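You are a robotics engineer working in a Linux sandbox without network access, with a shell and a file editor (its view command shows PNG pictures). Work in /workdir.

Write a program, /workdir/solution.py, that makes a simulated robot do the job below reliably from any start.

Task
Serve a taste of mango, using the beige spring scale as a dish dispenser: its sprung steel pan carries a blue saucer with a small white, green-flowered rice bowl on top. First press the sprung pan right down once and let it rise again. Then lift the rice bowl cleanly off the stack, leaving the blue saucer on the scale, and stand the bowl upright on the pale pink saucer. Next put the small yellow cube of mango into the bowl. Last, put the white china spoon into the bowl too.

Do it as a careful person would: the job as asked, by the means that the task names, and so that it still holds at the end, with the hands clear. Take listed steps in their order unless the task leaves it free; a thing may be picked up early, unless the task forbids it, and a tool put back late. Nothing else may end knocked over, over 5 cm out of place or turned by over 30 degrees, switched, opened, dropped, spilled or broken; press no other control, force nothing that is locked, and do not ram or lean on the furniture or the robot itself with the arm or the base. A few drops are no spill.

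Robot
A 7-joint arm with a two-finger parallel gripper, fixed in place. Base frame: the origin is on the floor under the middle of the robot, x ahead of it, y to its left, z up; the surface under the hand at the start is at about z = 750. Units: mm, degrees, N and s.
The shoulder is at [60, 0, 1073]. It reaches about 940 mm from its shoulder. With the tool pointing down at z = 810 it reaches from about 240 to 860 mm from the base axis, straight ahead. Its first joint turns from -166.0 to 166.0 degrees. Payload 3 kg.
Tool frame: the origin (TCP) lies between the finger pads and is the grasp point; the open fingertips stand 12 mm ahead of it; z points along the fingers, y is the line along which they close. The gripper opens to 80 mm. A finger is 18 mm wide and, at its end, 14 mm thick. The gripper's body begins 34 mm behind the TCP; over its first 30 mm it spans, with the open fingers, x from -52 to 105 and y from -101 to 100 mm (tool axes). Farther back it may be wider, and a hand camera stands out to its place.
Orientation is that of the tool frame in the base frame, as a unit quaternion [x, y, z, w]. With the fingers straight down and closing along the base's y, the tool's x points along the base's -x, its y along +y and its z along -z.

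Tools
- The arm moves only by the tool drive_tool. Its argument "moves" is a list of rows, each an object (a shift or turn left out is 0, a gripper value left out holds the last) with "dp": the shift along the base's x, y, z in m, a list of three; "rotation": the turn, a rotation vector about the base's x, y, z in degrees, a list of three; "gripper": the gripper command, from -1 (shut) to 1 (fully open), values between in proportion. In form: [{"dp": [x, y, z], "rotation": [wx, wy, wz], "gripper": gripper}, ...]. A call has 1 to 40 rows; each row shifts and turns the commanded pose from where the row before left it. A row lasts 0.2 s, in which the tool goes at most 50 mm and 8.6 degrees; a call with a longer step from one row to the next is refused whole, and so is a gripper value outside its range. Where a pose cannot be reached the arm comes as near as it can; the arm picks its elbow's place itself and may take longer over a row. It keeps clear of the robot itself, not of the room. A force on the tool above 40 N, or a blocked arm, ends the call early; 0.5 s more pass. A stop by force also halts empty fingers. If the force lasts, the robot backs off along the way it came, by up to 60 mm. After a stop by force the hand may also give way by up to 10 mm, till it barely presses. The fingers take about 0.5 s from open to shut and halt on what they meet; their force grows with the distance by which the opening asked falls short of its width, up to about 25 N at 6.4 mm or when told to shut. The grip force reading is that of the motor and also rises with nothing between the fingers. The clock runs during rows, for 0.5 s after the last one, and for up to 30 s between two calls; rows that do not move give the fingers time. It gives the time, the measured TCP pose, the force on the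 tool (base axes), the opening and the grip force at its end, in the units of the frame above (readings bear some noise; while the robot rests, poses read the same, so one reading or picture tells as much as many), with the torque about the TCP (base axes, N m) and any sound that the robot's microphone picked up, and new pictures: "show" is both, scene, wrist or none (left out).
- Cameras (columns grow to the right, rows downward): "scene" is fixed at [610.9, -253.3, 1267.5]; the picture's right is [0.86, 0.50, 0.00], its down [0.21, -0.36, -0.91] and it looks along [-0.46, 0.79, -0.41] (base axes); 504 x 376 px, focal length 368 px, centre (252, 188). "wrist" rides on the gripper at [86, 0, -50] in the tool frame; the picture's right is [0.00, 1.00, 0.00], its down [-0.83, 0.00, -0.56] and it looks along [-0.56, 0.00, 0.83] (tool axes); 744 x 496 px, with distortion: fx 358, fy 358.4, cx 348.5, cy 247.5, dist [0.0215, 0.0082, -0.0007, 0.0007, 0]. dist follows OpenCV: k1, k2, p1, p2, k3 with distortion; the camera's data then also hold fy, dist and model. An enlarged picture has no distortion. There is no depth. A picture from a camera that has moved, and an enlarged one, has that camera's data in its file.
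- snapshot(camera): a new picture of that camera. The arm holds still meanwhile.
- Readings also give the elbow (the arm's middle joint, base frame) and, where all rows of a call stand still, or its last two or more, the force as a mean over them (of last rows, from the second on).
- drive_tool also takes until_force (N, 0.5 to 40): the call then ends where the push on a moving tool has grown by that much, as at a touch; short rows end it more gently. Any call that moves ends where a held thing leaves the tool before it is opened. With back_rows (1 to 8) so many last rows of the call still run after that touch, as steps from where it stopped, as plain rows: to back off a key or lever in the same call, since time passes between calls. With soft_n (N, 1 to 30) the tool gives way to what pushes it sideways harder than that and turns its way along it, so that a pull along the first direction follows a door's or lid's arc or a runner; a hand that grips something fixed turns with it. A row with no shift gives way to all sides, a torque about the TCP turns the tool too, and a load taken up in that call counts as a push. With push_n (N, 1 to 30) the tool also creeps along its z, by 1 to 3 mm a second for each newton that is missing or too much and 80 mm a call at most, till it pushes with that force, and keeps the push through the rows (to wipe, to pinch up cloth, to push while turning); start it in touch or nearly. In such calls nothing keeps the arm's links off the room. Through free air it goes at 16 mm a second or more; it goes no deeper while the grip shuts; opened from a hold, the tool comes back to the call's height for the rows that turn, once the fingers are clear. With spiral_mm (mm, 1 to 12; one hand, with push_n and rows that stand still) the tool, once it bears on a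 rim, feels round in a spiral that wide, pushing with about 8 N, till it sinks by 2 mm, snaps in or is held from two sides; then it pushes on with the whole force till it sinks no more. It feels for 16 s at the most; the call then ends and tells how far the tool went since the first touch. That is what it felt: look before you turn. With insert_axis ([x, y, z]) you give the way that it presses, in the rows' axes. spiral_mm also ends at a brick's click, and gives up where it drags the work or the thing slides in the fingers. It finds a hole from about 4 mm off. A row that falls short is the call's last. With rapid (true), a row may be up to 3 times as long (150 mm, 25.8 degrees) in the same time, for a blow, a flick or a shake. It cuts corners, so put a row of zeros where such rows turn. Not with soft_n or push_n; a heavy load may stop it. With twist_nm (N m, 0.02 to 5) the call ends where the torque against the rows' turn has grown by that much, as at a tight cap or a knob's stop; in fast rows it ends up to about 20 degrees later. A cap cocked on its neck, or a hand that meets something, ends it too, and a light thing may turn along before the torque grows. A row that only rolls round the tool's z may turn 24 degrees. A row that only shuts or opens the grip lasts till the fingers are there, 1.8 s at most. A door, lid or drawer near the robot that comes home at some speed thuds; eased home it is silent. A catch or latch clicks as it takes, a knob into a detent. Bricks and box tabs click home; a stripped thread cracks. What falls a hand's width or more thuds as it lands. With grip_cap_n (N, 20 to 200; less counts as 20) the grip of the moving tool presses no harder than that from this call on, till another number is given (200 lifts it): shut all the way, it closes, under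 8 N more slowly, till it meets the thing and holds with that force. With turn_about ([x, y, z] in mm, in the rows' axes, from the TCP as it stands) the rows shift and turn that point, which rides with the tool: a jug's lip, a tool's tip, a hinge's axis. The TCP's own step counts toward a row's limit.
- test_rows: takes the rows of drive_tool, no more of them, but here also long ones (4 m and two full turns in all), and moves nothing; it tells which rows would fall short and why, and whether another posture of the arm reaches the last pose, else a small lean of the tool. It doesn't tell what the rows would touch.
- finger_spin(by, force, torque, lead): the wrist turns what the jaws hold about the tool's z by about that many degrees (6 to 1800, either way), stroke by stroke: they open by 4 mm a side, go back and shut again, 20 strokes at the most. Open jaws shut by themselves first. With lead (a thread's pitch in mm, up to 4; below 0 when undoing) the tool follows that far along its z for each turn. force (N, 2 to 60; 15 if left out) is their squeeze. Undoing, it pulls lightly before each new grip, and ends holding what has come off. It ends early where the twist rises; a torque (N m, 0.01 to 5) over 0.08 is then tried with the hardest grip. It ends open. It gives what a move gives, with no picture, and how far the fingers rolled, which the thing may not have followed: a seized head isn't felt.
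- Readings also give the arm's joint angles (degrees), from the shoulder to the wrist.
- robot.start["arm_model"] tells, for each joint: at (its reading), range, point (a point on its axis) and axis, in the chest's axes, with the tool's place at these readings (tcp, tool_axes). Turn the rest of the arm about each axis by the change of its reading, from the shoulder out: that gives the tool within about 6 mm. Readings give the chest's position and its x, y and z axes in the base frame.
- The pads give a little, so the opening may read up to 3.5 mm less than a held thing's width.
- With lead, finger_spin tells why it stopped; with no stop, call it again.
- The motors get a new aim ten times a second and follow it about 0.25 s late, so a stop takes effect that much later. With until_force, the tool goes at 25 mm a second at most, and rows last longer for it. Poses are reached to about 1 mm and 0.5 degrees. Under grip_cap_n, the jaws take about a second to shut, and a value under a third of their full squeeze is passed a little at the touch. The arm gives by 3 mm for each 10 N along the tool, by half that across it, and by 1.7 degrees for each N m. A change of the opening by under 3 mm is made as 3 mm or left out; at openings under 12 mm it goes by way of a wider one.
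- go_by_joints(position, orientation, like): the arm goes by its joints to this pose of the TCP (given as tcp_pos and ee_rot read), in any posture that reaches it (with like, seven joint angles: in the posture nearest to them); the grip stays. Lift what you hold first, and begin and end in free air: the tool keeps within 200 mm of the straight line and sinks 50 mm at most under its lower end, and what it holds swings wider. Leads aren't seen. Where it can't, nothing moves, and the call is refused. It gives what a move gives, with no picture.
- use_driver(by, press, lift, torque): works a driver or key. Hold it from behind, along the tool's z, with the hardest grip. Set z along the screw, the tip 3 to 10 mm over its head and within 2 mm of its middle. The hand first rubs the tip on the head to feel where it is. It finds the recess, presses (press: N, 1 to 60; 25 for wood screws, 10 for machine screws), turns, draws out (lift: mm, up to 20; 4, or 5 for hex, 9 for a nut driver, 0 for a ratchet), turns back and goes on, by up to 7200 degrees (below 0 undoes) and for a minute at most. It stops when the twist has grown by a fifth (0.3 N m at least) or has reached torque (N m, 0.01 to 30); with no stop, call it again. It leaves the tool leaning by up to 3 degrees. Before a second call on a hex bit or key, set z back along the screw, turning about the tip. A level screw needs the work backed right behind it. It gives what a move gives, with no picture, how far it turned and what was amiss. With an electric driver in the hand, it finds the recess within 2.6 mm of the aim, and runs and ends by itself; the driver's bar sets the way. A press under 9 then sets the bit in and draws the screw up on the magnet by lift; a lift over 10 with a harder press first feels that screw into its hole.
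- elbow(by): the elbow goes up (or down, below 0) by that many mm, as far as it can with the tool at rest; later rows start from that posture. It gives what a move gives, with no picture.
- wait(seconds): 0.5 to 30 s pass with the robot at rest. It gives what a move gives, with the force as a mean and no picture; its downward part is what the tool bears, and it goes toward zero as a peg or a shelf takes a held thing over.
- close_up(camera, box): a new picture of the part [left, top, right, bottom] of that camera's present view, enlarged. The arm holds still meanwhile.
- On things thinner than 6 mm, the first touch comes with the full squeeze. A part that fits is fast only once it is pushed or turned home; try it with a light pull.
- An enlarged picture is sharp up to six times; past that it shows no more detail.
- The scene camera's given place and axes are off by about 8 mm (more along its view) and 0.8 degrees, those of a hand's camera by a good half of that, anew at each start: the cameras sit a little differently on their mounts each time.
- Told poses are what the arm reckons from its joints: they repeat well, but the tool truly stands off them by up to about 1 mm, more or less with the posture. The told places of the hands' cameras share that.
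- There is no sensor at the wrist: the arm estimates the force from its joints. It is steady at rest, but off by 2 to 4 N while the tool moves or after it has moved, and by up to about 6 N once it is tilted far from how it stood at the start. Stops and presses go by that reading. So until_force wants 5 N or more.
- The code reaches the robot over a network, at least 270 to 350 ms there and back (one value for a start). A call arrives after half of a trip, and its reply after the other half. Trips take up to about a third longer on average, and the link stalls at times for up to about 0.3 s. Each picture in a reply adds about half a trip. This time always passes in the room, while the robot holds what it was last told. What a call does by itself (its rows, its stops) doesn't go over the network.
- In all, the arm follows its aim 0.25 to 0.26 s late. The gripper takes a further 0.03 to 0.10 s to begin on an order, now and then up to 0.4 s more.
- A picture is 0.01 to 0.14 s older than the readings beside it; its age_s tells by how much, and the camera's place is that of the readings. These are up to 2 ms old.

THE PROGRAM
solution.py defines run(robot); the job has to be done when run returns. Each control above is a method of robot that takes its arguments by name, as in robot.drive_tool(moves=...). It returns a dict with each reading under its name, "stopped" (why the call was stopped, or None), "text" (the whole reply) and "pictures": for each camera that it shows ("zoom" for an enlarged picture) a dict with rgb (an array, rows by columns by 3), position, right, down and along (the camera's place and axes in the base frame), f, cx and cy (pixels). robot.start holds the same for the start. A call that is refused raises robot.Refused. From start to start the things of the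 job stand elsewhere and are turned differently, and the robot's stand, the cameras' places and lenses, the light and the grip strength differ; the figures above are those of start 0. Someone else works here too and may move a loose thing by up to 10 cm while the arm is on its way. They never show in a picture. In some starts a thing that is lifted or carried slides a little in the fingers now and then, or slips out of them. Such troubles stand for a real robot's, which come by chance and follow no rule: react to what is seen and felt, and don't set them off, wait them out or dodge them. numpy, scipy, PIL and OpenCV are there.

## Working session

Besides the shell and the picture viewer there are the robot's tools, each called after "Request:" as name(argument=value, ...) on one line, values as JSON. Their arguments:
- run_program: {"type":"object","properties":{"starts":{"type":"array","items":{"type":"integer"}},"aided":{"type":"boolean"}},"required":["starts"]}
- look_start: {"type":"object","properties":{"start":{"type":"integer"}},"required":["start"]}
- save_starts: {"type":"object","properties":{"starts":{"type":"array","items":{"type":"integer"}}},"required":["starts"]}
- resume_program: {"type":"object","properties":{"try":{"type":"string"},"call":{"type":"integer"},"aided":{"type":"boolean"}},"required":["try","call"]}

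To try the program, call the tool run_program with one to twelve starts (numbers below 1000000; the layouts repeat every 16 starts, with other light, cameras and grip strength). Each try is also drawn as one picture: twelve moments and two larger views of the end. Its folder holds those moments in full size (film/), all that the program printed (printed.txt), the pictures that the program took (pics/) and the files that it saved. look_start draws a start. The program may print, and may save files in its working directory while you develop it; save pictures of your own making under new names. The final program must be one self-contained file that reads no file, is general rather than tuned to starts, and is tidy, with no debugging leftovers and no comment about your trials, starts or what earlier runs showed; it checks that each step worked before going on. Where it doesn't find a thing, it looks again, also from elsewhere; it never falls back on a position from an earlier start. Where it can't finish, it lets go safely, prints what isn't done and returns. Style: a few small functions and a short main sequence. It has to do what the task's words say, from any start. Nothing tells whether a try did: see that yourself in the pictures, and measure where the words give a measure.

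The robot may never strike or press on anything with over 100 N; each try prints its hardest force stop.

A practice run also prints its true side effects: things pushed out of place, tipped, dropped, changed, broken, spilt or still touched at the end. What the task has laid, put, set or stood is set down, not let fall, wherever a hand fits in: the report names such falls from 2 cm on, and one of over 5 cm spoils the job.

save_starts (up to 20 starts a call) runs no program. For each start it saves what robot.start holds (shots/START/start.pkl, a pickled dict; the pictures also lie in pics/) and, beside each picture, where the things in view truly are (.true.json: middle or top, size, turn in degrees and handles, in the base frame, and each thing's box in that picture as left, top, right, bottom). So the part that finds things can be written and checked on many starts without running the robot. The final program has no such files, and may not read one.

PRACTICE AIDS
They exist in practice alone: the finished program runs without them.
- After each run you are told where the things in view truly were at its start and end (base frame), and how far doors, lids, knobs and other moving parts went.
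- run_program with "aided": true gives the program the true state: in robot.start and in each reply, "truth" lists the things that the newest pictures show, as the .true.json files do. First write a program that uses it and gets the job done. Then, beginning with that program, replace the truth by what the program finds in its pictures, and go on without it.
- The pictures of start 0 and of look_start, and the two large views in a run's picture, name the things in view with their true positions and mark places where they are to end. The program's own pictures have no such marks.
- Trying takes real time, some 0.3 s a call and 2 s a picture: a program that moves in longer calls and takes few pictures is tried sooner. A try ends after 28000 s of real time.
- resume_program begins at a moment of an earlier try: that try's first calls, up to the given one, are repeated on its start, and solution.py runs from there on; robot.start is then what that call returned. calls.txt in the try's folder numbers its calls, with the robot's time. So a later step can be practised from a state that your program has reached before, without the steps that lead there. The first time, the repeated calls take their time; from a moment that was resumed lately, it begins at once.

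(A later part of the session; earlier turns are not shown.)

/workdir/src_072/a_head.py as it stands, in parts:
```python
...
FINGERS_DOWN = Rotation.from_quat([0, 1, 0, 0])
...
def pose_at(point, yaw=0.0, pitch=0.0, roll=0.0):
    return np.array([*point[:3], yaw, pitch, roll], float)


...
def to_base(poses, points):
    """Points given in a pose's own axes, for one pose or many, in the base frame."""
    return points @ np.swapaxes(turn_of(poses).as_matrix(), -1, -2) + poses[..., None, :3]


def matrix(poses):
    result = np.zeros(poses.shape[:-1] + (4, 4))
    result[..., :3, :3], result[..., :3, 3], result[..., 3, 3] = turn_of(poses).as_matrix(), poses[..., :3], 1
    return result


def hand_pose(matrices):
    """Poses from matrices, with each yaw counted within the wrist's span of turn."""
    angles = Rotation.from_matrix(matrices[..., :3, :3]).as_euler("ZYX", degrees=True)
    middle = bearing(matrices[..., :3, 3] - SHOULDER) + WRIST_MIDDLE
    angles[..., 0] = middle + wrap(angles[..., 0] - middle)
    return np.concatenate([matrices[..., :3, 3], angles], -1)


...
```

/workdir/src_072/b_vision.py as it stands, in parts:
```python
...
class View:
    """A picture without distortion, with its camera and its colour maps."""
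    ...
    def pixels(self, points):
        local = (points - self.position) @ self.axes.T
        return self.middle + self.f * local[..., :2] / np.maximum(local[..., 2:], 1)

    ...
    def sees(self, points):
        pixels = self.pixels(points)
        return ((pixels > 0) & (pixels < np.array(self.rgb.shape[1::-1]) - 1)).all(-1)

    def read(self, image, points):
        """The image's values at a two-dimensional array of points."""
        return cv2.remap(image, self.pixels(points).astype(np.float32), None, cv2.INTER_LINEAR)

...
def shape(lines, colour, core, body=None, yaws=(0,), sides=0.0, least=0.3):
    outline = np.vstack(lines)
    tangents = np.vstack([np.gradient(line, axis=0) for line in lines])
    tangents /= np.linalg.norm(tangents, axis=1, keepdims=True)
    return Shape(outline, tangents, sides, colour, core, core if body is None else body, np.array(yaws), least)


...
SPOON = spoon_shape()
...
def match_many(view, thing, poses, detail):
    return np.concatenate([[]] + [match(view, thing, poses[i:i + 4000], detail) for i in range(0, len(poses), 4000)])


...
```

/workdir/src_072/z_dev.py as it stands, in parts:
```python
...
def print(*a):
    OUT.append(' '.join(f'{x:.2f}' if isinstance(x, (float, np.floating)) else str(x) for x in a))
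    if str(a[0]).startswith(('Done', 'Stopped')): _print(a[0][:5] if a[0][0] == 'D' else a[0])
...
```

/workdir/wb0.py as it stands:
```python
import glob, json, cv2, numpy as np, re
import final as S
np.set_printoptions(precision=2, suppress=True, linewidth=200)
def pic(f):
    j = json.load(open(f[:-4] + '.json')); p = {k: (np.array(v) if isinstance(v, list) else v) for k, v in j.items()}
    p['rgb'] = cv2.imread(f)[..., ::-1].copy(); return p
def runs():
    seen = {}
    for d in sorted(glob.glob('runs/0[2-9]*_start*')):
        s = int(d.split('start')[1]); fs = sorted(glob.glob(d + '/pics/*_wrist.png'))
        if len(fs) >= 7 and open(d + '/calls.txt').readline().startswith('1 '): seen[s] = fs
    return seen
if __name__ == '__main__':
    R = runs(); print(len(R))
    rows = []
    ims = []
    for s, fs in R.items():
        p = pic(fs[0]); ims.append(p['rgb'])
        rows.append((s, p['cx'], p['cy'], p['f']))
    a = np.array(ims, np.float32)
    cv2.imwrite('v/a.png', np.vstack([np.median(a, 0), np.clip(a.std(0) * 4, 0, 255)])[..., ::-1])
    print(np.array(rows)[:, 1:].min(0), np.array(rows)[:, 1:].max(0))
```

Request:
resume_program(try="072_start580001", call=99, aided=true)

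```text
start 580001: the program ran to its end; ended at 205 s after 7 calls; force stops 0; side effects: china spoon table1 is still touched; picture: runs/073_start580001/film.png
truly, at the start (base frame, mm): spring scale pan middle [424.0, 636.0, 951.0], slid to 2.2 (shut 0.0, open 22.0); green-flowered rice bowl middle [424.0, 636.0, 979.0], turned -135.0 degrees; melamine saucer middle [505.0, 317.0, 761.0], turned 32.0 degrees; mango piece middle [308.0, 485.0, 762.0], turned 139.0 degrees; china spoon middle [189.0, 739.0, 757.0], turned -28.0 degrees; melamine saucer middle [424.0, 636.0, 958.0], turned -135.0 degrees
truly, at the end (base frame, mm): spring scale pan middle [424.0, 636.0, 952.0], slid to 0.6 (shut 0.0, open 22.0); green-flowered rice bowl middle [505.0, 318.0, 782.0], turned -135.0 degrees; melamine saucer middle [505.0, 317.0, 761.0], turned 32.0 degrees; china spoon middle [250.0, 565.0, 940.0], turned -28.0 degrees; melamine saucer middle [424.0, 637.0, 960.0], turned -135.0 degrees; spring scale needle middle [376.0, 679.0, 857.0], turned to 10.0 degrees (shut 0.0, open 360.0); spring scale middle [424.0, 636.0, 833.0], turned -135.0 degrees; orange half middle [288.0, 899.0, 771.0], turned -135.0 degrees; small steel tray middle [262.0, 926.0, 757.0], turned -135.0 degrees; stone mortar middle [636.0, 523.0, 798.0], turned -135.0 degrees; orange half middle [235.0, 953.0, 771.0], turned -135.0 degrees
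truly, parts that move: spring scale pan slides from 0 (shut) to 22 (open) mm: 2.2 at the start, 0.6 to 22 on the way, 0.6 at the end; spring scale needle turns from 0 (shut) to 360 (open) degrees: 35.2 at the start, 10 to 356.4 on the way, 10 at the end; salad spinner crank turns from 0 (shut) to 360 (open) degrees: 0 at the start, 0 to 0 on the way, 0 at the end
clock: 196.6
tcp_pos: [169.2, 747.3, 837.6]
ee_rot: [0.967, -0.24, 0.085, 0.021]
ft_force: [0.3, 0.4, -1.4]
ft_torque: [-0.13, -0.06, -0.19]
finger_gap: 8.0
gripper_force: 0.7
joint angles: [65.5, 61.6, 30.9, 62.6, -39.3, 69.1, -52.3]
elbow: [150.9, 300.8, 1161.0]
joints allow a turn about the tool's z of: [180.0, -160.0]
chest position: [-0.0, 0.0, 1073.2]
chest axes: [[1.0, 0.0, 0.0], [0.0, 1.0,
[193.7, 687.3, 877.1] 7.0 41.7
[218.4, 627.5, 917.1] 7.0 41.7
[243.7, 568.2, 958.3] 7.0 41.9
```

```bash
cd /workdir && ls runs/073_start580001/pics/*.png; python3 -c "
import cv2,glob,numpy as np
f=sorted(glob.glob('runs/073_start580001/pics/*_wrist.png'))[-4:]
ims=[cv2.imread(x) for x in f]
cv2.imwrite('v/a.png',np.vstack([np.hstack(ims[:2]),np.hstack(ims[2:4])]))
"; grep -hE "gap [0-9.]+ [0-9.]+" runs/0[2-6]*/out.txt | head -0; grep -l "slid" runs/*/printed.txt
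```

```text
runs/073_start580001/pics/123_wrist.png
runs/073_start580001/pics/125_wrist.png
runs/073_start580001/pics/127_wrist.png
runs/073_start580001/pics/129_wrist.png
runs/002_start3/printed.txt
runs/003_start7/printed.txt
runs/004_start7/printed.txt
runs/012_start2/printed.txt
runs/012_start3/printed.txt
runs/015_start42/printed.txt
runs/015_start43/printed.txt
runs/022_start56/printed.txt
runs/056_start300009/printed.txt
```

View /workdir/v/a.png

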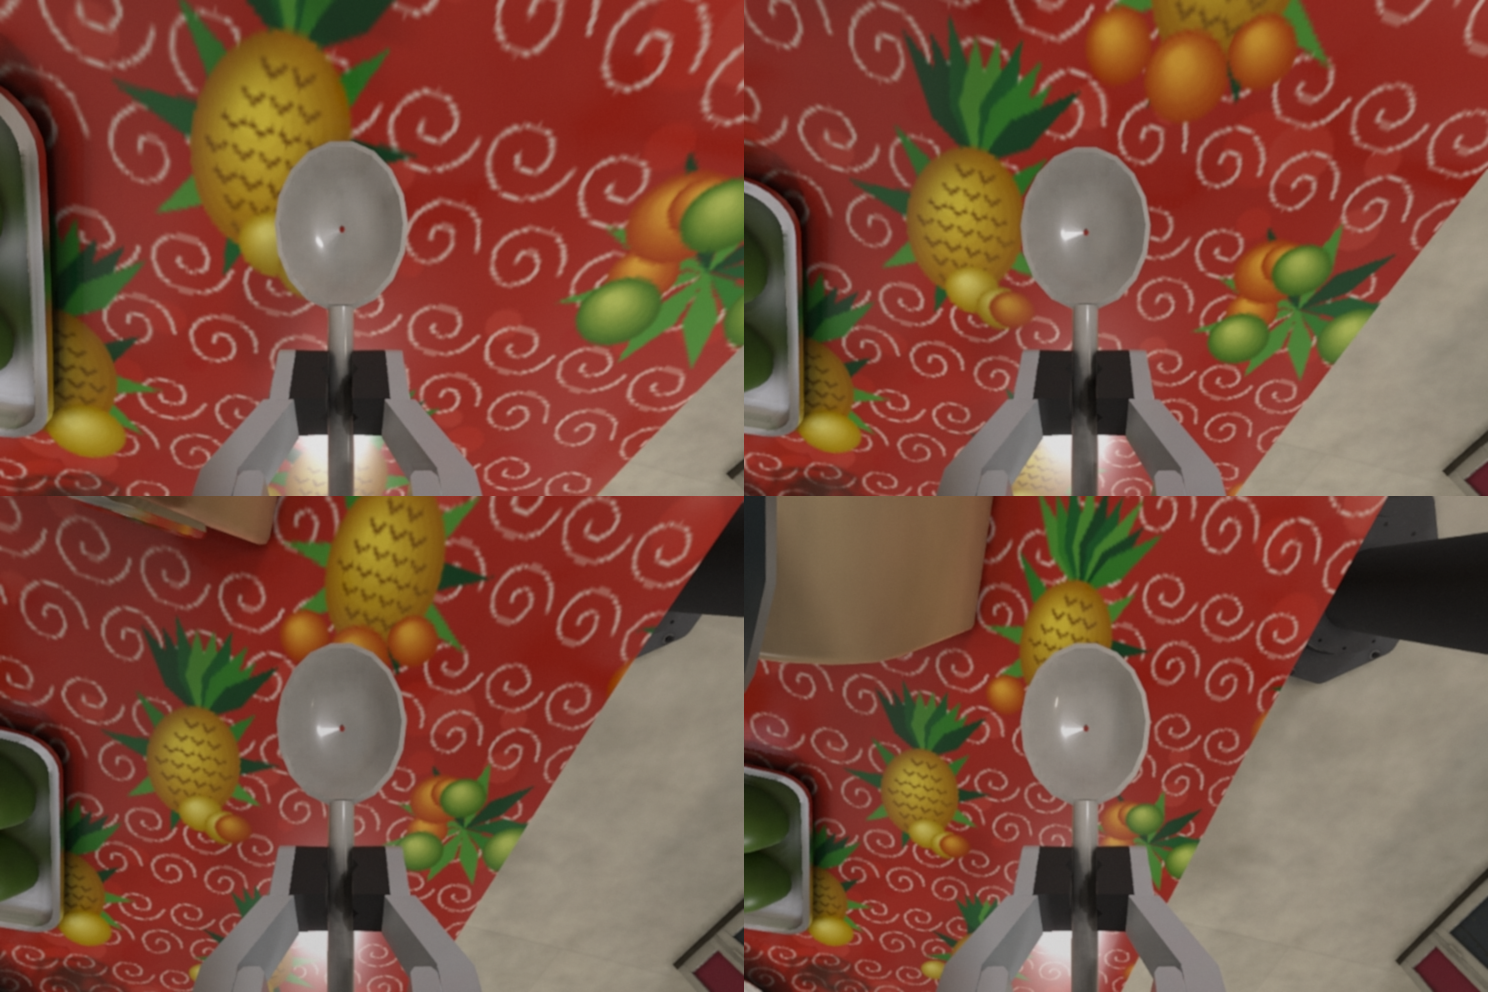

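```bash
cd /workdir && cat > sl1.py <<'EOF'
from wb0 import *
from scipy.spatial.transform import Rotation as Rot
from itertools import product
def hand_of(p):
    ax = np.array([p['right'], p['down'], p['along']])
    T = np.array([[0, 1, 0], [-0.829, 0, -0.559], [-0.559, 0, 0.829]])   # camera axes in tool axes
    Rt = ax.T @ T                                                          # tool -> base
    tcp = p['position'] - Rt @ np.array([86, 0, -50])
    M = np.eye(4); M[:3, :3] = (Rot.from_matrix(Rt) * S.FINGERS_DOWN.inv()).as_matrix(); M[:3, 3] = tcp
    return S.hand_pose(M)
if __name__ == '__main__':
    ims = []
    for f in ['runs/073_start580001/pics/125_wrist.png', 'runs/073_start580001/pics/129_wrist.png', 'runs/072_start580001/pics/126_wrist.png', 'runs/063_start420003/pics/150_wrist.png']:
        p = pic(f); v = S.View(p); hand = hand_of(p)
        hold = S.matrix(S.pose_at([-43, 0, 14.1], 0, -10, 0))
        slides = np.array([[x, 0, -drop, 0, swing, 0] for x, drop, swing in product(range(-12, 13, 1), range(-4, 24), range(-90, 91, 3))], float)
        best = None
        for dy in (-3, -1.5, 0, 1.5, 3):
            slides[:, 1] = dy
            poses = S.hand_pose(S.matrix(hand) @ S.matrix(slides) @ np.linalg.inv(hold))
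            thing = S.SPOON._replace(colour='pale', share=0.3)
            sc = S.match_many(v, thing, poses, 1.0)
            if best is None or sc.max() > best[0]: best = (sc.max(), slides[sc.argmax()].copy(), poses[sc.argmax()])
        print(f, hand, best)
        im = v.rgb.astype(np.uint8)[..., ::-1].copy()
        for q in v.pixels(S.to_base(best[2], S.SPOON.outline)): cv2.circle(im, tuple(int(x) for x in q), 2, (0, 255, 0), -1)
        ims.append(im)
    cv2.imwrite('v/a.png', np.vstack([np.hstack(ims[:2]), np.hstack(ims[2:4])]))
EOF
python3 sl1.py
```

```text
runs/073_start580001/pics/125_wrist.png [193.41 686.26 878.96 152.06   9.82  -0.08] (np.float64(0.43197378737586983), array([ 12.,  -3.,   1.,   0., -90.,   0.]), array([159.59, 707.53, 913.57, 152.28, -70.18,  -0.22]))
runs/073_start580001/pics/129_wrist.png [243.43 566.91 959.73 151.7    9.93   0.2 ] (np.float64(0.42460725516867215), array([  4. ,  -1.5,   4. ,   0. , -90. ,   0. ]), array([215.56, 583.79, 998.59, 151.12, -70.07,   0.58]))
runs/072_start580001/pics/126_wrist.png [480.32 326.48 857.64 155.94 -10.21   0.29] (np.float64(0.4582242689978303), array([ -2.,   0., -17.,   0.,  30.,   0.]), array([451.57, 339.01, 806.96, 156.16,  29.79,   0.33]))
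runs/063_start420003/pics/150_wrist.png [459.15 336.98 858.54  11.97  -9.91  -0.44] (np.float64(0.4356506955663711), array([  0. ,  -1.5, -23. ,   0. ,  39. ,   0. ]), array([487.39, 340.93, 797.84,  11.55,  39.09,  -0.56]))
```

View /workdir/v/a.png

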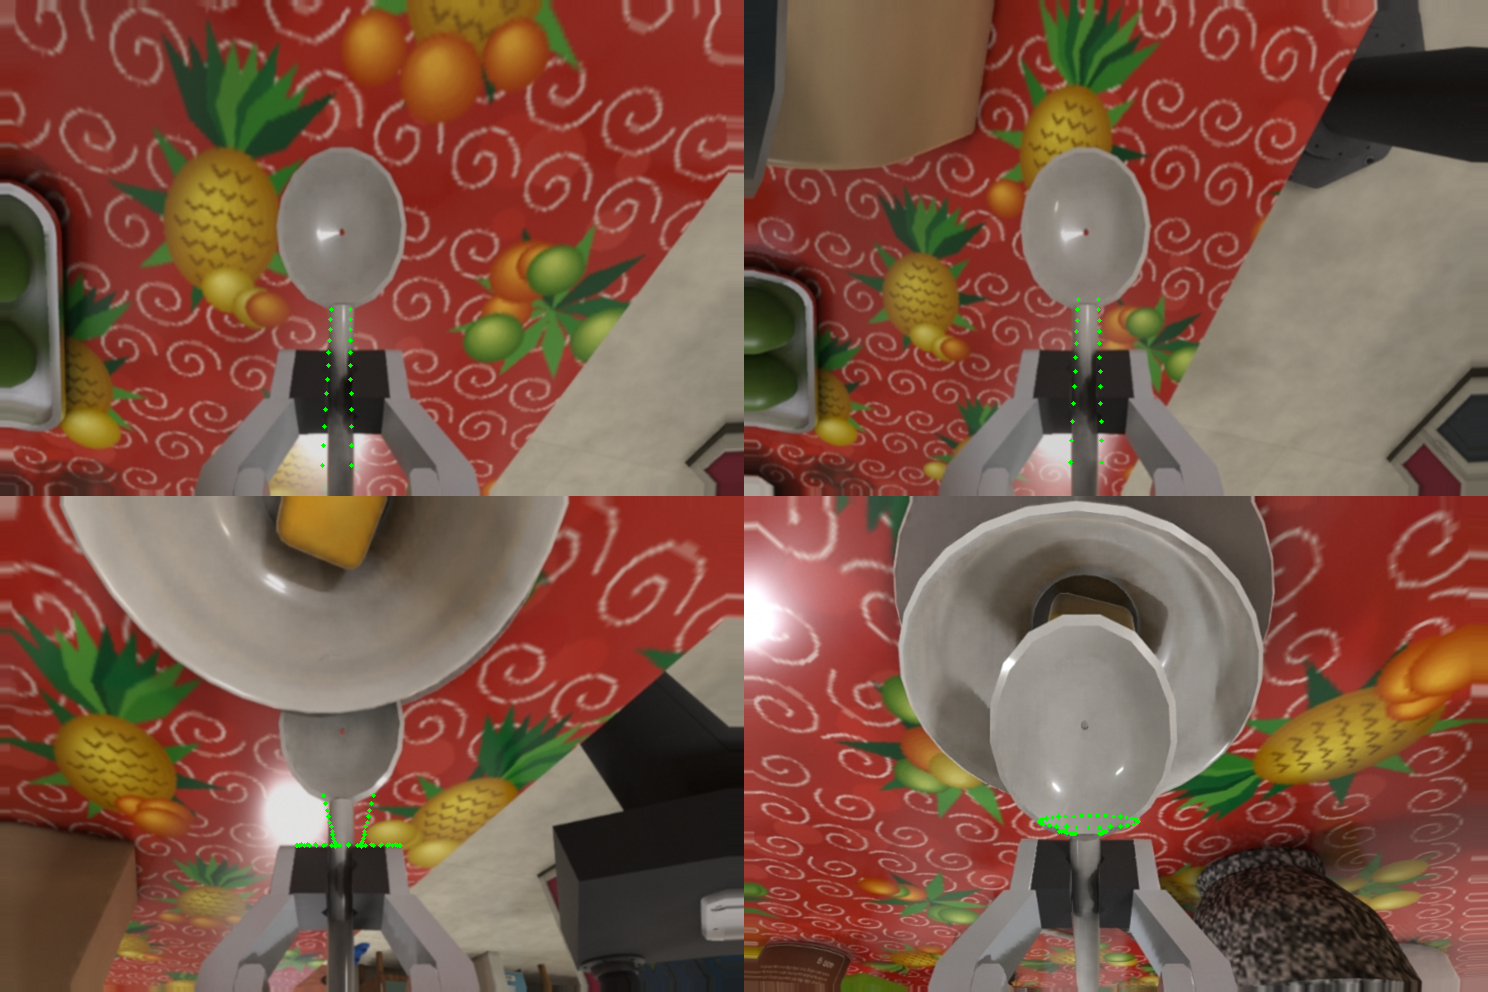

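```bash
cd /workdir && sed -i 's/S.pose_at(\[-43, 0, 14.1\], 0, -10, 0)/S.pose_at([-43, 0, 14.1], 180, 10, 0)/; s/range(-90, 91, 3)/range(-90, 16, 3)/' sl1.py && python3 sl1.py; grep -h "slid" runs/022_start56/printed.txt runs/056_start300009/printed.txt runs/015_start4[23]/printed.txt | cut -c1-200 | head
```

```text
runs/073_start580001/pics/125_wrist.png [193.41 686.26 878.96 152.06   9.82  -0.08] (np.float64(0.7619395697601581), array([  2.,  -3., -18.,   0., -33.,   0.]), array([220.8 , 675.21, 825.56, -27.87,  33.18,   0.09]))
runs/073_start580001/pics/129_wrist.png [243.43 566.91 959.73 151.7    9.93   0.2 ] (np.float64(0.7581107147494073), array([  1.,  -3., -17.,   0., -33.,   0.]), array([271.43, 555.02, 907.52, -28.46,  33.07,  -0.24]))
runs/072_start580001/pics/126_wrist.png [480.32 326.48 857.64 155.94 -10.21   0.29] (np.float64(0.41696855230309915), array([ -2. ,  -1.5, -23. ,   0. , -72. ,   0. ]), array([ 464.49,  334.82,  792.22,  163.27,   87.77, -172.72]))
runs/063_start420003/pics/150_wrist.png [459.15 336.98 858.54  11.97  -9.91  -0.44] (np.float64(0.6359139372934579), array([ -7.,  -3.,   4.,   0., -21.,   0.]), array([429.64, 327.42, 822.49, 192.28,  40.9 ,   0.58]))
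slid spoon, locate bowl
up {'stopped': None, 'text': 'would fall short: row 1 (row 1: the arm is stretched; short by 13.0 mm and 0.0 degrees; no clear posture reaches the last pose from here; it does with the tool turned by 
up2 {'stopped': None, 'text': 'would fall short: row 1 (row 1: the arm is stretched; short by 174.0 mm and 0.0 degrees; no clear posture reaches the last pose from here; it does with the tool turned b
back {'stopped': None, 'text': 'every row is in reach', 'every row is in reach': '', 'truth': [{'name': 'spring scale pan', 'centre': [424.0, 637.0, 952.0], 'moves': 'slides', 'axis': [0.0, 0.0, -1.0]
out {'stopped': None, 'text': 'every row is in reach', 'every row is in reach': '', 'truth': [{'name': 'spring scale pan', 'centre': [424.0, 637.0, 952.0], 'moves': 'slides', 'axis': [0.0, 0.0, -1.0],
inw {'stopped': None, 'text': 'every row is in reach', 'every row is in reach': '', 'truth': [{'name': 'spring scale pan', 'centre': [424.0, 637.0, 952.0], 'moves': 'slides', 'axis': [0.0, 0.0, -1.0],
slid spoon, slid spoon
slid spoon, slid spoon, slid spoon, slid spoon, stopped in row 19: the force on the tool passed its limit at
```

View /workdir/v/a.png

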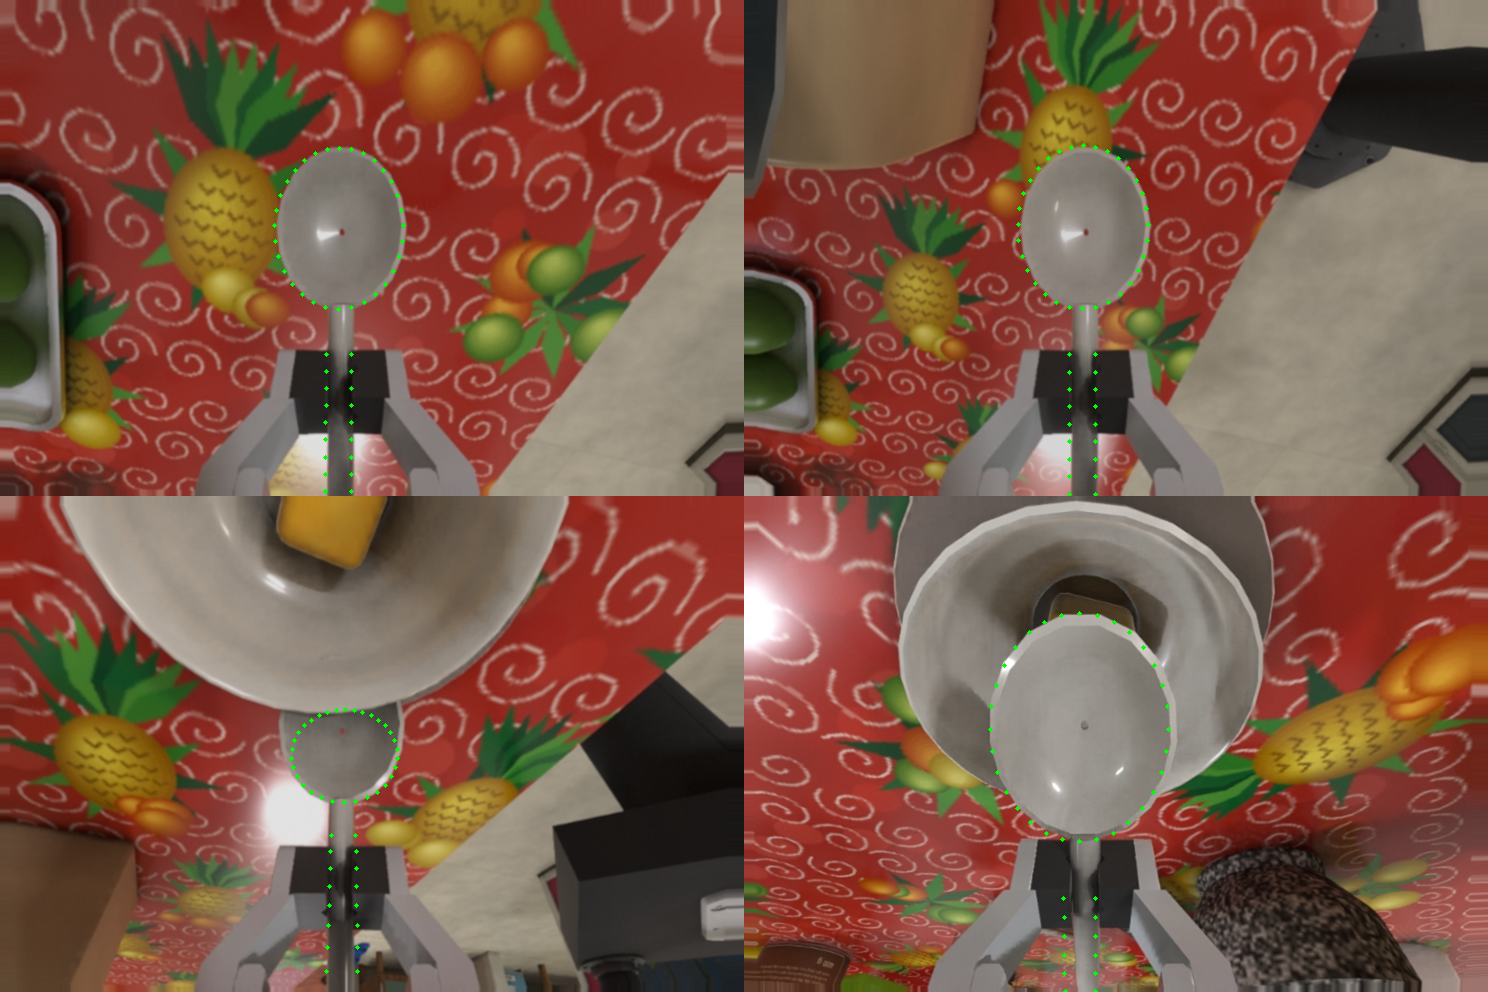

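Request:
save_starts(starts=[700000,700001,700002,700003,700004,700005,700006,700007,700008,700009,700010,700011,700012,700013,700014,700015,700016,700017,700018,700019])

```text
shots/700000: start.pkl, pics/000_scene.true.json, pics/000_wrist.true.json
shots/700001: start.pkl, pics/000_scene.true.json, pics/000_wrist.true.json
shots/700002: start.pkl, pics/000_scene.true.json, pics/000_wrist.true.json
shots/700003: start.pkl, pics/000_scene.true.json, pics/000_wrist.true.json
shots/700004: start.pkl, pics/000_scene.true.json, pics/000_wrist.true.json
shots/700005: start.pkl, pics/000_scene.true.json, pics/000_wrist.true.json
shots/700006: start.pkl, pics/000_scene.true.json, pics/000_wrist.true.json
shots/700007: start.pkl, pics/000_scene.true.json, pics/000_wrist.true.json
shots/700008: start.pkl, pics/000_scene.true.json, pics/000_wrist.true.json
shots/700009: start.pkl, pics/000_scene.true.json, pics/000_wrist.true.json
shots/700010: start.pkl, pics/000_scene.true.json, pics/000_wrist.true.json
shots/700011: start.pkl, pics/000_scene.true.json, pics/000_wrist.true.json
shots/700012: start.pkl, pics/000_scene.true.json, pics/000_wrist.true.json
shots/700013: start.pkl, pics/000_scene.true.json, pics/000_wrist.true.json
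shots/700014: start.pkl, pics/000_scene.true.json, pics/000_wrist.true.json
shots/700015: start.pkl, pics/000_scene.true.json, pics/000_wrist.true.json
shots/700016: start.pkl, pics/000_scene.true.json, pics/000_wrist.true.json
shots/700017: start.pkl, pics/000_scene.true.json, pics/000_wrist.true.json
shots/700018: start.pkl, pics/000_scene.true.json, pics/000_wrist.true.json
shots/700019: start.pkl, pics/000_scene.true.json, pics/000_wrist.true.json
```

```bash
cd /workdir; ls shots | wc -l; ls shots/700000 shots/700000/pics
```

```text
59
shots/700000:
pics
start.pkl

shots/700000/pics:
000_scene.json
000_scene.png
000_scene.true.json
000_wrist.json
000_wrist.png
000_wrist.true.json
```

Request:
save_starts(starts=[700020,700021,700022,700023,700024,700025,700026,700027,700028,700029,700030,700031,700032,700033,700034,700035,700036,700037,700038,700039])

```text
shots/700020: start.pkl, pics/000_scene.true.json, pics/000_wrist.true.json
shots/700021: start.pkl, pics/000_scene.true.json, pics/000_wrist.true.json
shots/700022: start.pkl, pics/000_scene.true.json, pics/000_wrist.true.json
shots/700023: start.pkl, pics/000_scene.true.json, pics/000_wrist.true.json
shots/700024: start.pkl, pics/000_scene.true.json, pics/000_wrist.true.json
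shots/700025: start.pkl, pics/000_scene.true.json, pics/000_wrist.true.json
shots/700026: start.pkl, pics/000_scene.true.json, pics/000_wrist.true.json
shots/700027: start.pkl, pics/000_scene.true.json, pics/000_wrist.true.json
shots/700028: start.pkl, pics/000_scene.true.json, pics/000_wrist.true.json
shots/700029: start.pkl, pics/000_scene.true.json, pics/000_wrist.true.json
shots/700030: start.pkl, pics/000_scene.true.json, pics/000_wrist.true.json
shots/700031: start.pkl, pics/000_scene.true.json, pics/000_wrist.true.json
shots/700032: start.pkl, pics/000_scene.true.json, pics/000_wrist.true.json
shots/700033: start.pkl, pics/000_scene.true.json, pics/000_wrist.true.json
shots/700034: start.pkl, pics/000_scene.true.json, pics/000_wrist.true.json
shots/700035: start.pkl, pics/000_scene.true.json, pics/000_wrist.true.json
shots/700036: start.pkl, pics/000_scene.true.json, pics/000_wrist.true.json
shots/700037: start.pkl, pics/000_scene.true.json, pics/000_wrist.true.json
shots/700038: start.pkl, pics/000_scene.true.json, pics/000_wrist.true.json
shots/700039: start.pkl, pics/000_scene.true.json, pics/000_wrist.true.json
```

Request:
save_starts(starts=[700040,700041,700042,700043,700044,700045,700046,700047,700048,700049,700050,700051,700052,700053,700054,700055,700056,700057,700058,700059])

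```text
shots/700040: start.pkl, pics/000_scene.true.json, pics/000_wrist.true.json
shots/700041: start.pkl, pics/000_scene.true.json, pics/000_wrist.true.json
shots/700042: start.pkl, pics/000_scene.true.json, pics/000_wrist.true.json
shots/700043: start.pkl, pics/000_scene.true.json, pics/000_wrist.true.json
shots/700044: start.pkl, pics/000_scene.true.json, pics/000_wrist.true.json
shots/700045: start.pkl, pics/000_scene.true.json, pics/000_wrist.true.json
shots/700046: start.pkl, pics/000_scene.true.json, pics/000_wrist.true.json
shots/700047: start.pkl, pics/000_scene.true.json, pics/000_wrist.true.json
shots/700048: start.pkl, pics/000_scene.true.json, pics/000_wrist.true.json
shots/700049: start.pkl, pics/000_scene.true.json, pics/000_wrist.true.json
shots/700050: start.pkl, pics/000_scene.true.json, pics/000_wrist.true.json
shots/700051: start.pkl, pics/000_scene.true.json, pics/000_wrist.true.json
shots/700052: start.pkl, pics/000_scene.true.json, pics/000_wrist.true.json
shots/700053: start.pkl, pics/000_scene.true.json, pics/000_wrist.true.json
shots/700054: start.pkl, pics/000_scene.true.json, pics/000_wrist.true.json
shots/700055: start.pkl, pics/000_scene.true.json, pics/000_wrist.true.json
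shots/700056: start.pkl, pics/000_scene.true.json, pics/000_wrist.true.json
shots/700057: start.pkl, pics/000_scene.true.json, pics/000_wrist.true.json
shots/700058: start.pkl, pics/000_scene.true.json, pics/000_wrist.true.json
shots/700059: start.pkl, pics/000_scene.true.json, pics/000_wrist.true.json
```

Request:
save_starts(starts=[700060,700061,700062,700063,700064,700065,700066,700067,700068,700069,700070,700071,700072,700073,700074,700075,700076,700077,700078,700079])

```text
shots/700060: start.pkl, pics/000_scene.true.json, pics/000_wrist.true.json
shots/700061: start.pkl, pics/000_scene.true.json, pics/000_wrist.true.json
shots/700062: start.pkl, pics/000_scene.true.json, pics/000_wrist.true.json
shots/700063: start.pkl, pics/000_scene.true.json, pics/000_wrist.true.json
shots/700064: start.pkl, pics/000_scene.true.json, pics/000_wrist.true.json
shots/700065: start.pkl, pics/000_scene.true.json, pics/000_wrist.true.json
shots/700066: start.pkl, pics/000_scene.true.json, pics/000_wrist.true.json
shots/700067: start.pkl, pics/000_scene.true.json, pics/000_wrist.true.json
shots/700068: start.pkl, pics/000_scene.true.json, pics/000_wrist.true.json
shots/700069: start.pkl, pics/000_scene.true.json, pics/000_wrist.true.json
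shots/700070: start.pkl, pics/000_scene.true.json, pics/000_wrist.true.json
shots/700071: start.pkl, pics/000_scene.true.json, pics/000_wrist.true.json
shots/700072: start.pkl, pics/000_scene.true.json, pics/000_wrist.true.json
shots/700073: start.pkl, pics/000_scene.true.json, pics/000_wrist.true.json
shots/700074: start.pkl, pics/000_scene.true.json, pics/000_wrist.true.json
shots/700075: start.pkl, pics/000_scene.true.json, pics/000_wrist.true.json
shots/700076: start.pkl, pics/000_scene.true.json, pics/000_wrist.true.json
shots/700077: start.pkl, pics/000_scene.true.json, pics/000_wrist.true.json
shots/700078: start.pkl, pics/000_scene.true.json, pics/000_wrist.true.json
shots/700079: start.pkl, pics/000_scene.true.json, pics/000_wrist.true.json
```

Request:
save_starts(starts=[700080,700081,700082,700083,700084,700085,700086,700087,700088,700089,700090,700091,700092,700093,700094,700095,700096,700097,700098,700099])

```text
shots/700080: start.pkl, pics/000_scene.true.json, pics/000_wrist.true.json
shots/700081: start.pkl, pics/000_scene.true.json, pics/000_wrist.true.json
shots/700082: start.pkl, pics/000_scene.true.json, pics/000_wrist.true.json
shots/700083: start.pkl, pics/000_scene.true.json, pics/000_wrist.true.json
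shots/700084: start.pkl, pics/000_scene.true.json, pics/000_wrist.true.json
shots/700085: start.pkl, pics/000_scene.true.json, pics/000_wrist.true.json
shots/700086: start.pkl, pics/000_scene.true.json, pics/000_wrist.true.json
shots/700087: start.pkl, pics/000_scene.true.json, pics/000_wrist.true.json
shots/700088: start.pkl, pics/000_scene.true.json, pics/000_wrist.true.json
shots/700089: start.pkl, pics/000_scene.true.json, pics/000_wrist.true.json
shots/700090: start.pkl, pics/000_scene.true.json, pics/000_wrist.true.json
shots/700091: start.pkl, pics/000_scene.true.json, pics/000_wrist.true.json
shots/700092: start.pkl, pics/000_scene.true.json, pics/000_wrist.true.json
shots/700093: start.pkl, pics/000_scene.true.json, pics/000_wrist.true.json
shots/700094: start.pkl, pics/000_scene.true.json, pics/000_wrist.true.json
shots/700095: start.pkl, pics/000_scene.true.json, pics/000_wrist.true.json
shots/700096: start.pkl, pics/000_scene.true.json, pics/000_wrist.true.json
shots/700097: start.pkl, pics/000_scene.true.json, pics/000_wrist.true.json
shots/700098: start.pkl, pics/000_scene.true.json, pics/000_wrist.true.json
shots/700099: start.pkl, pics/000_scene.true.json, pics/000_wrist.true.json
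```

```bash
cd /workdir && cat > wb2.py <<'EOF'
from wb0 import *
from sl1 import hand_of
from itertools import product
def starts():
    F = {int(d.split('/')[1]): d for d in glob.glob('shots/*/pics/000_wrist.png')}
    for d in glob.glob('runs/*_start*/pics/000_wrist.png'): F[int(d.split('start')[1].split('/')[0])] = d
    return F
if __name__ == '__main__':
    F = starts(); print(len(F))
    V = {s: (S.View(pic(f)), hand_of(pic(f))) for s, f in F.items()}
    # how often each point on the finger looks grey, and not black
    ys, zs = np.arange(40, 66, 2), np.arange(4, 30, 2)
    for side in (-1, 1):
        P = np.array([[[-10, side * y, z] for y in ys] for z in zs], float)
        ok = []
        for s, (v, h) in V.items():
            c = v.read(v.rgb, S.to_base(h, P.reshape(-1, 3)).reshape(P.shape))
            ok.append((c.min(2) / (c.max(2) + 1) > 0.66) & (c[..., 1] > 45) & v.sees(S.to_base(h, P.reshape(-1, 3))).reshape(P.shape[:2]))
        print('   ', ys); [print(f'{z:3d}', (100 * r).astype(int)) for z, r in zip(zs, np.mean(ok, 0))]
EOF
python3 wb2.py
```

```text
198
    [40 42 44 46 48 50 52 54 56 58 60 62 64]
  4 [29 28 36 46 56 68 67 51 37 25 15  9  8]
  6 [32 34 42 54 63 75 77 58 43 28 16 12  7]
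  8 [40 43 54 65 71 83 83 69 52 37 24 15 10]
 10 [48 54 66 77 85 89 88 81 65 47 33 22 13]
 12 [59 68 79 88 92 93 91 88 77 58 44 29 18]
 14 [59 75 88 92 95 97 95 90 85 73 51 38 26]
 16 [ 57  75  87  95  99 100  98  94  90  83  66  47  34]
 18 [ 46  67  85  95  98  99 100  97  94  88  78  57  41]
 20 [ 45  67  85  95  98 100 100  97  93  86  74  49  44]
 22 [0 0 0 0 0 0 0 0 0 0 0 0 0]
 24 [0 0 0 0 0 0 0 0 0 0 0 0 0]
 26 [0 0 0 0 0 0 0 0 0 0 0 0 0]
 28 [0 0 0 0 0 0 0 0 0 0 0 0 0]
    [40 42 44 46 48 50 52 54 56 58 60 62 64]
  4 [51 55 66 66 76 82 88 90 89 94 96 97 96]
  6 [50 55 63 71 81 89 91 94 94 95 96 95 96]
  8 [47 59 68 79 87 91 94 94 95 95 97 97 97]
 10 [57 63 81 87 92 95 94 97 96 97 97 98 98]
 12 [66 77 85 93 95 96 98 98 97 98 99 99 99]
 14 [ 81  87  92  94  97  98  99  99  99  98 100 100 100]
 16 [ 85  91  94  96  99  98  99 100 100 100 100 100 100]
 18 [ 92  94  97  97  98  99 100  99  99 100 100 100 100]
 20 [ 93  93  97  98  99  98  99  99  99 100 100 100 100]
 22 [0 0 0 0 0 0 0 0 0 0 0 0 0]
 24 [0 0 0 0 0 0 0 0 0 0 0 0 0]
 26 [0 0 0 0 0 0 0 0 0 0 0 0 0]
 28 [0 0 0 0 0 0 0 0 0 0 0 0 0]
```

```bash
cd /workdir && cat > wb3.py <<'EOF'
from wb2 import *
import pickle
F = starts(); rows = []
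for s, f in F.items():
    p = pic(f); v = S.View(p); h = hand_of(p)
    P = np.array([[-10, side * y, z] for side in (-1, 1) for y in range(47, 54) for z in range(14, 21)], float)
    c = v.read(v.rgb, S.to_base(h, P)[None])[0]
    w = np.median(c / (c.mean(1, keepdims=True) + 1), 0)
    g = p['rgb'][..., 1].astype(np.float32)
    lap = cv2.Laplacian(g, cv2.CV_32F)
    noise = np.percentile(abs(cv2.blur(abs(lap), (9, 9))), 5)
    sharp = np.percentile(abs(lap), 99) / np.percentile(abs(cv2.Laplacian(cv2.GaussianBlur(g, (0, 0), 2), cv2.CV_32F)), 99)
    rows.append([s, w[0] / w[1], w[2] / w[1], v.light, noise, sharp, (p['rgb'].max(2) > 252).mean()])
a = np.array(rows); np.save('casts.npy', a)
for i, n in enumerate(['R/G', 'B/G', 'light', 'noise', 'sharp', 'clip'], 1):
    o = np.argsort(a[:, i])
    print(n, 'median', np.median(a[:, i]).round(2), 'low', [(int(a[k, 0]), round(a[k, i], 2).item()) for k in o[:4]], 'high', [(int(a[k, 0]), round(a[k, i], 2).item()) for k in o[-5:]])
EOF
python3 wb3.py
```

```text
R/G median 1.02 low [(7006, 0.86), (700032, 0.91), (20001, 0.95), (20006, 0.96)] high [(700053, 1.09), (250015, 1.1), (700081, 1.1), (700044, 1.14), (520011, 1.2)]
B/G median 0.96 low [(520011, 0.87), (430007, 0.88), (20010, 0.9), (700082, 0.9)] high [(130025, 1.03), (700024, 1.04), (330002, 1.04), (20001, 1.04), (7006, 1.09)]
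light median 151.07 low [(700013, 86.24), (700074, 111.21), (700016, 112.56), (700057, 113.78)] high [(700084, 197.21), (700002, 208.34), (430007, 210.51), (86005, 210.75), (220004, 212.0)]
noise median 2.76 low [(580001, 1.53), (700011, 1.54), (700058, 1.56), (6, 1.57)] high [(700082, 5.26), (700003, 5.4), (700007, 5.4), (700005, 5.43), (700061, 5.47)]
sharp median 10.4 low [(700001, 4.59), (700091, 4.73), (700024, 4.77), (450010, 4.8)] high [(700061, 19.5), (700066, 19.55), (700013, 20.14), (20015, 20.21), (700025, 20.34)]
clip median 0.0 low [(700093, 0.0), (700076, 0.0), (700027, 0.0), (700033, 0.0)] high [(700084, 0.02), (220004, 0.02), (20008, 0.02), (700066, 0.02), (430007, 0.02)]
```

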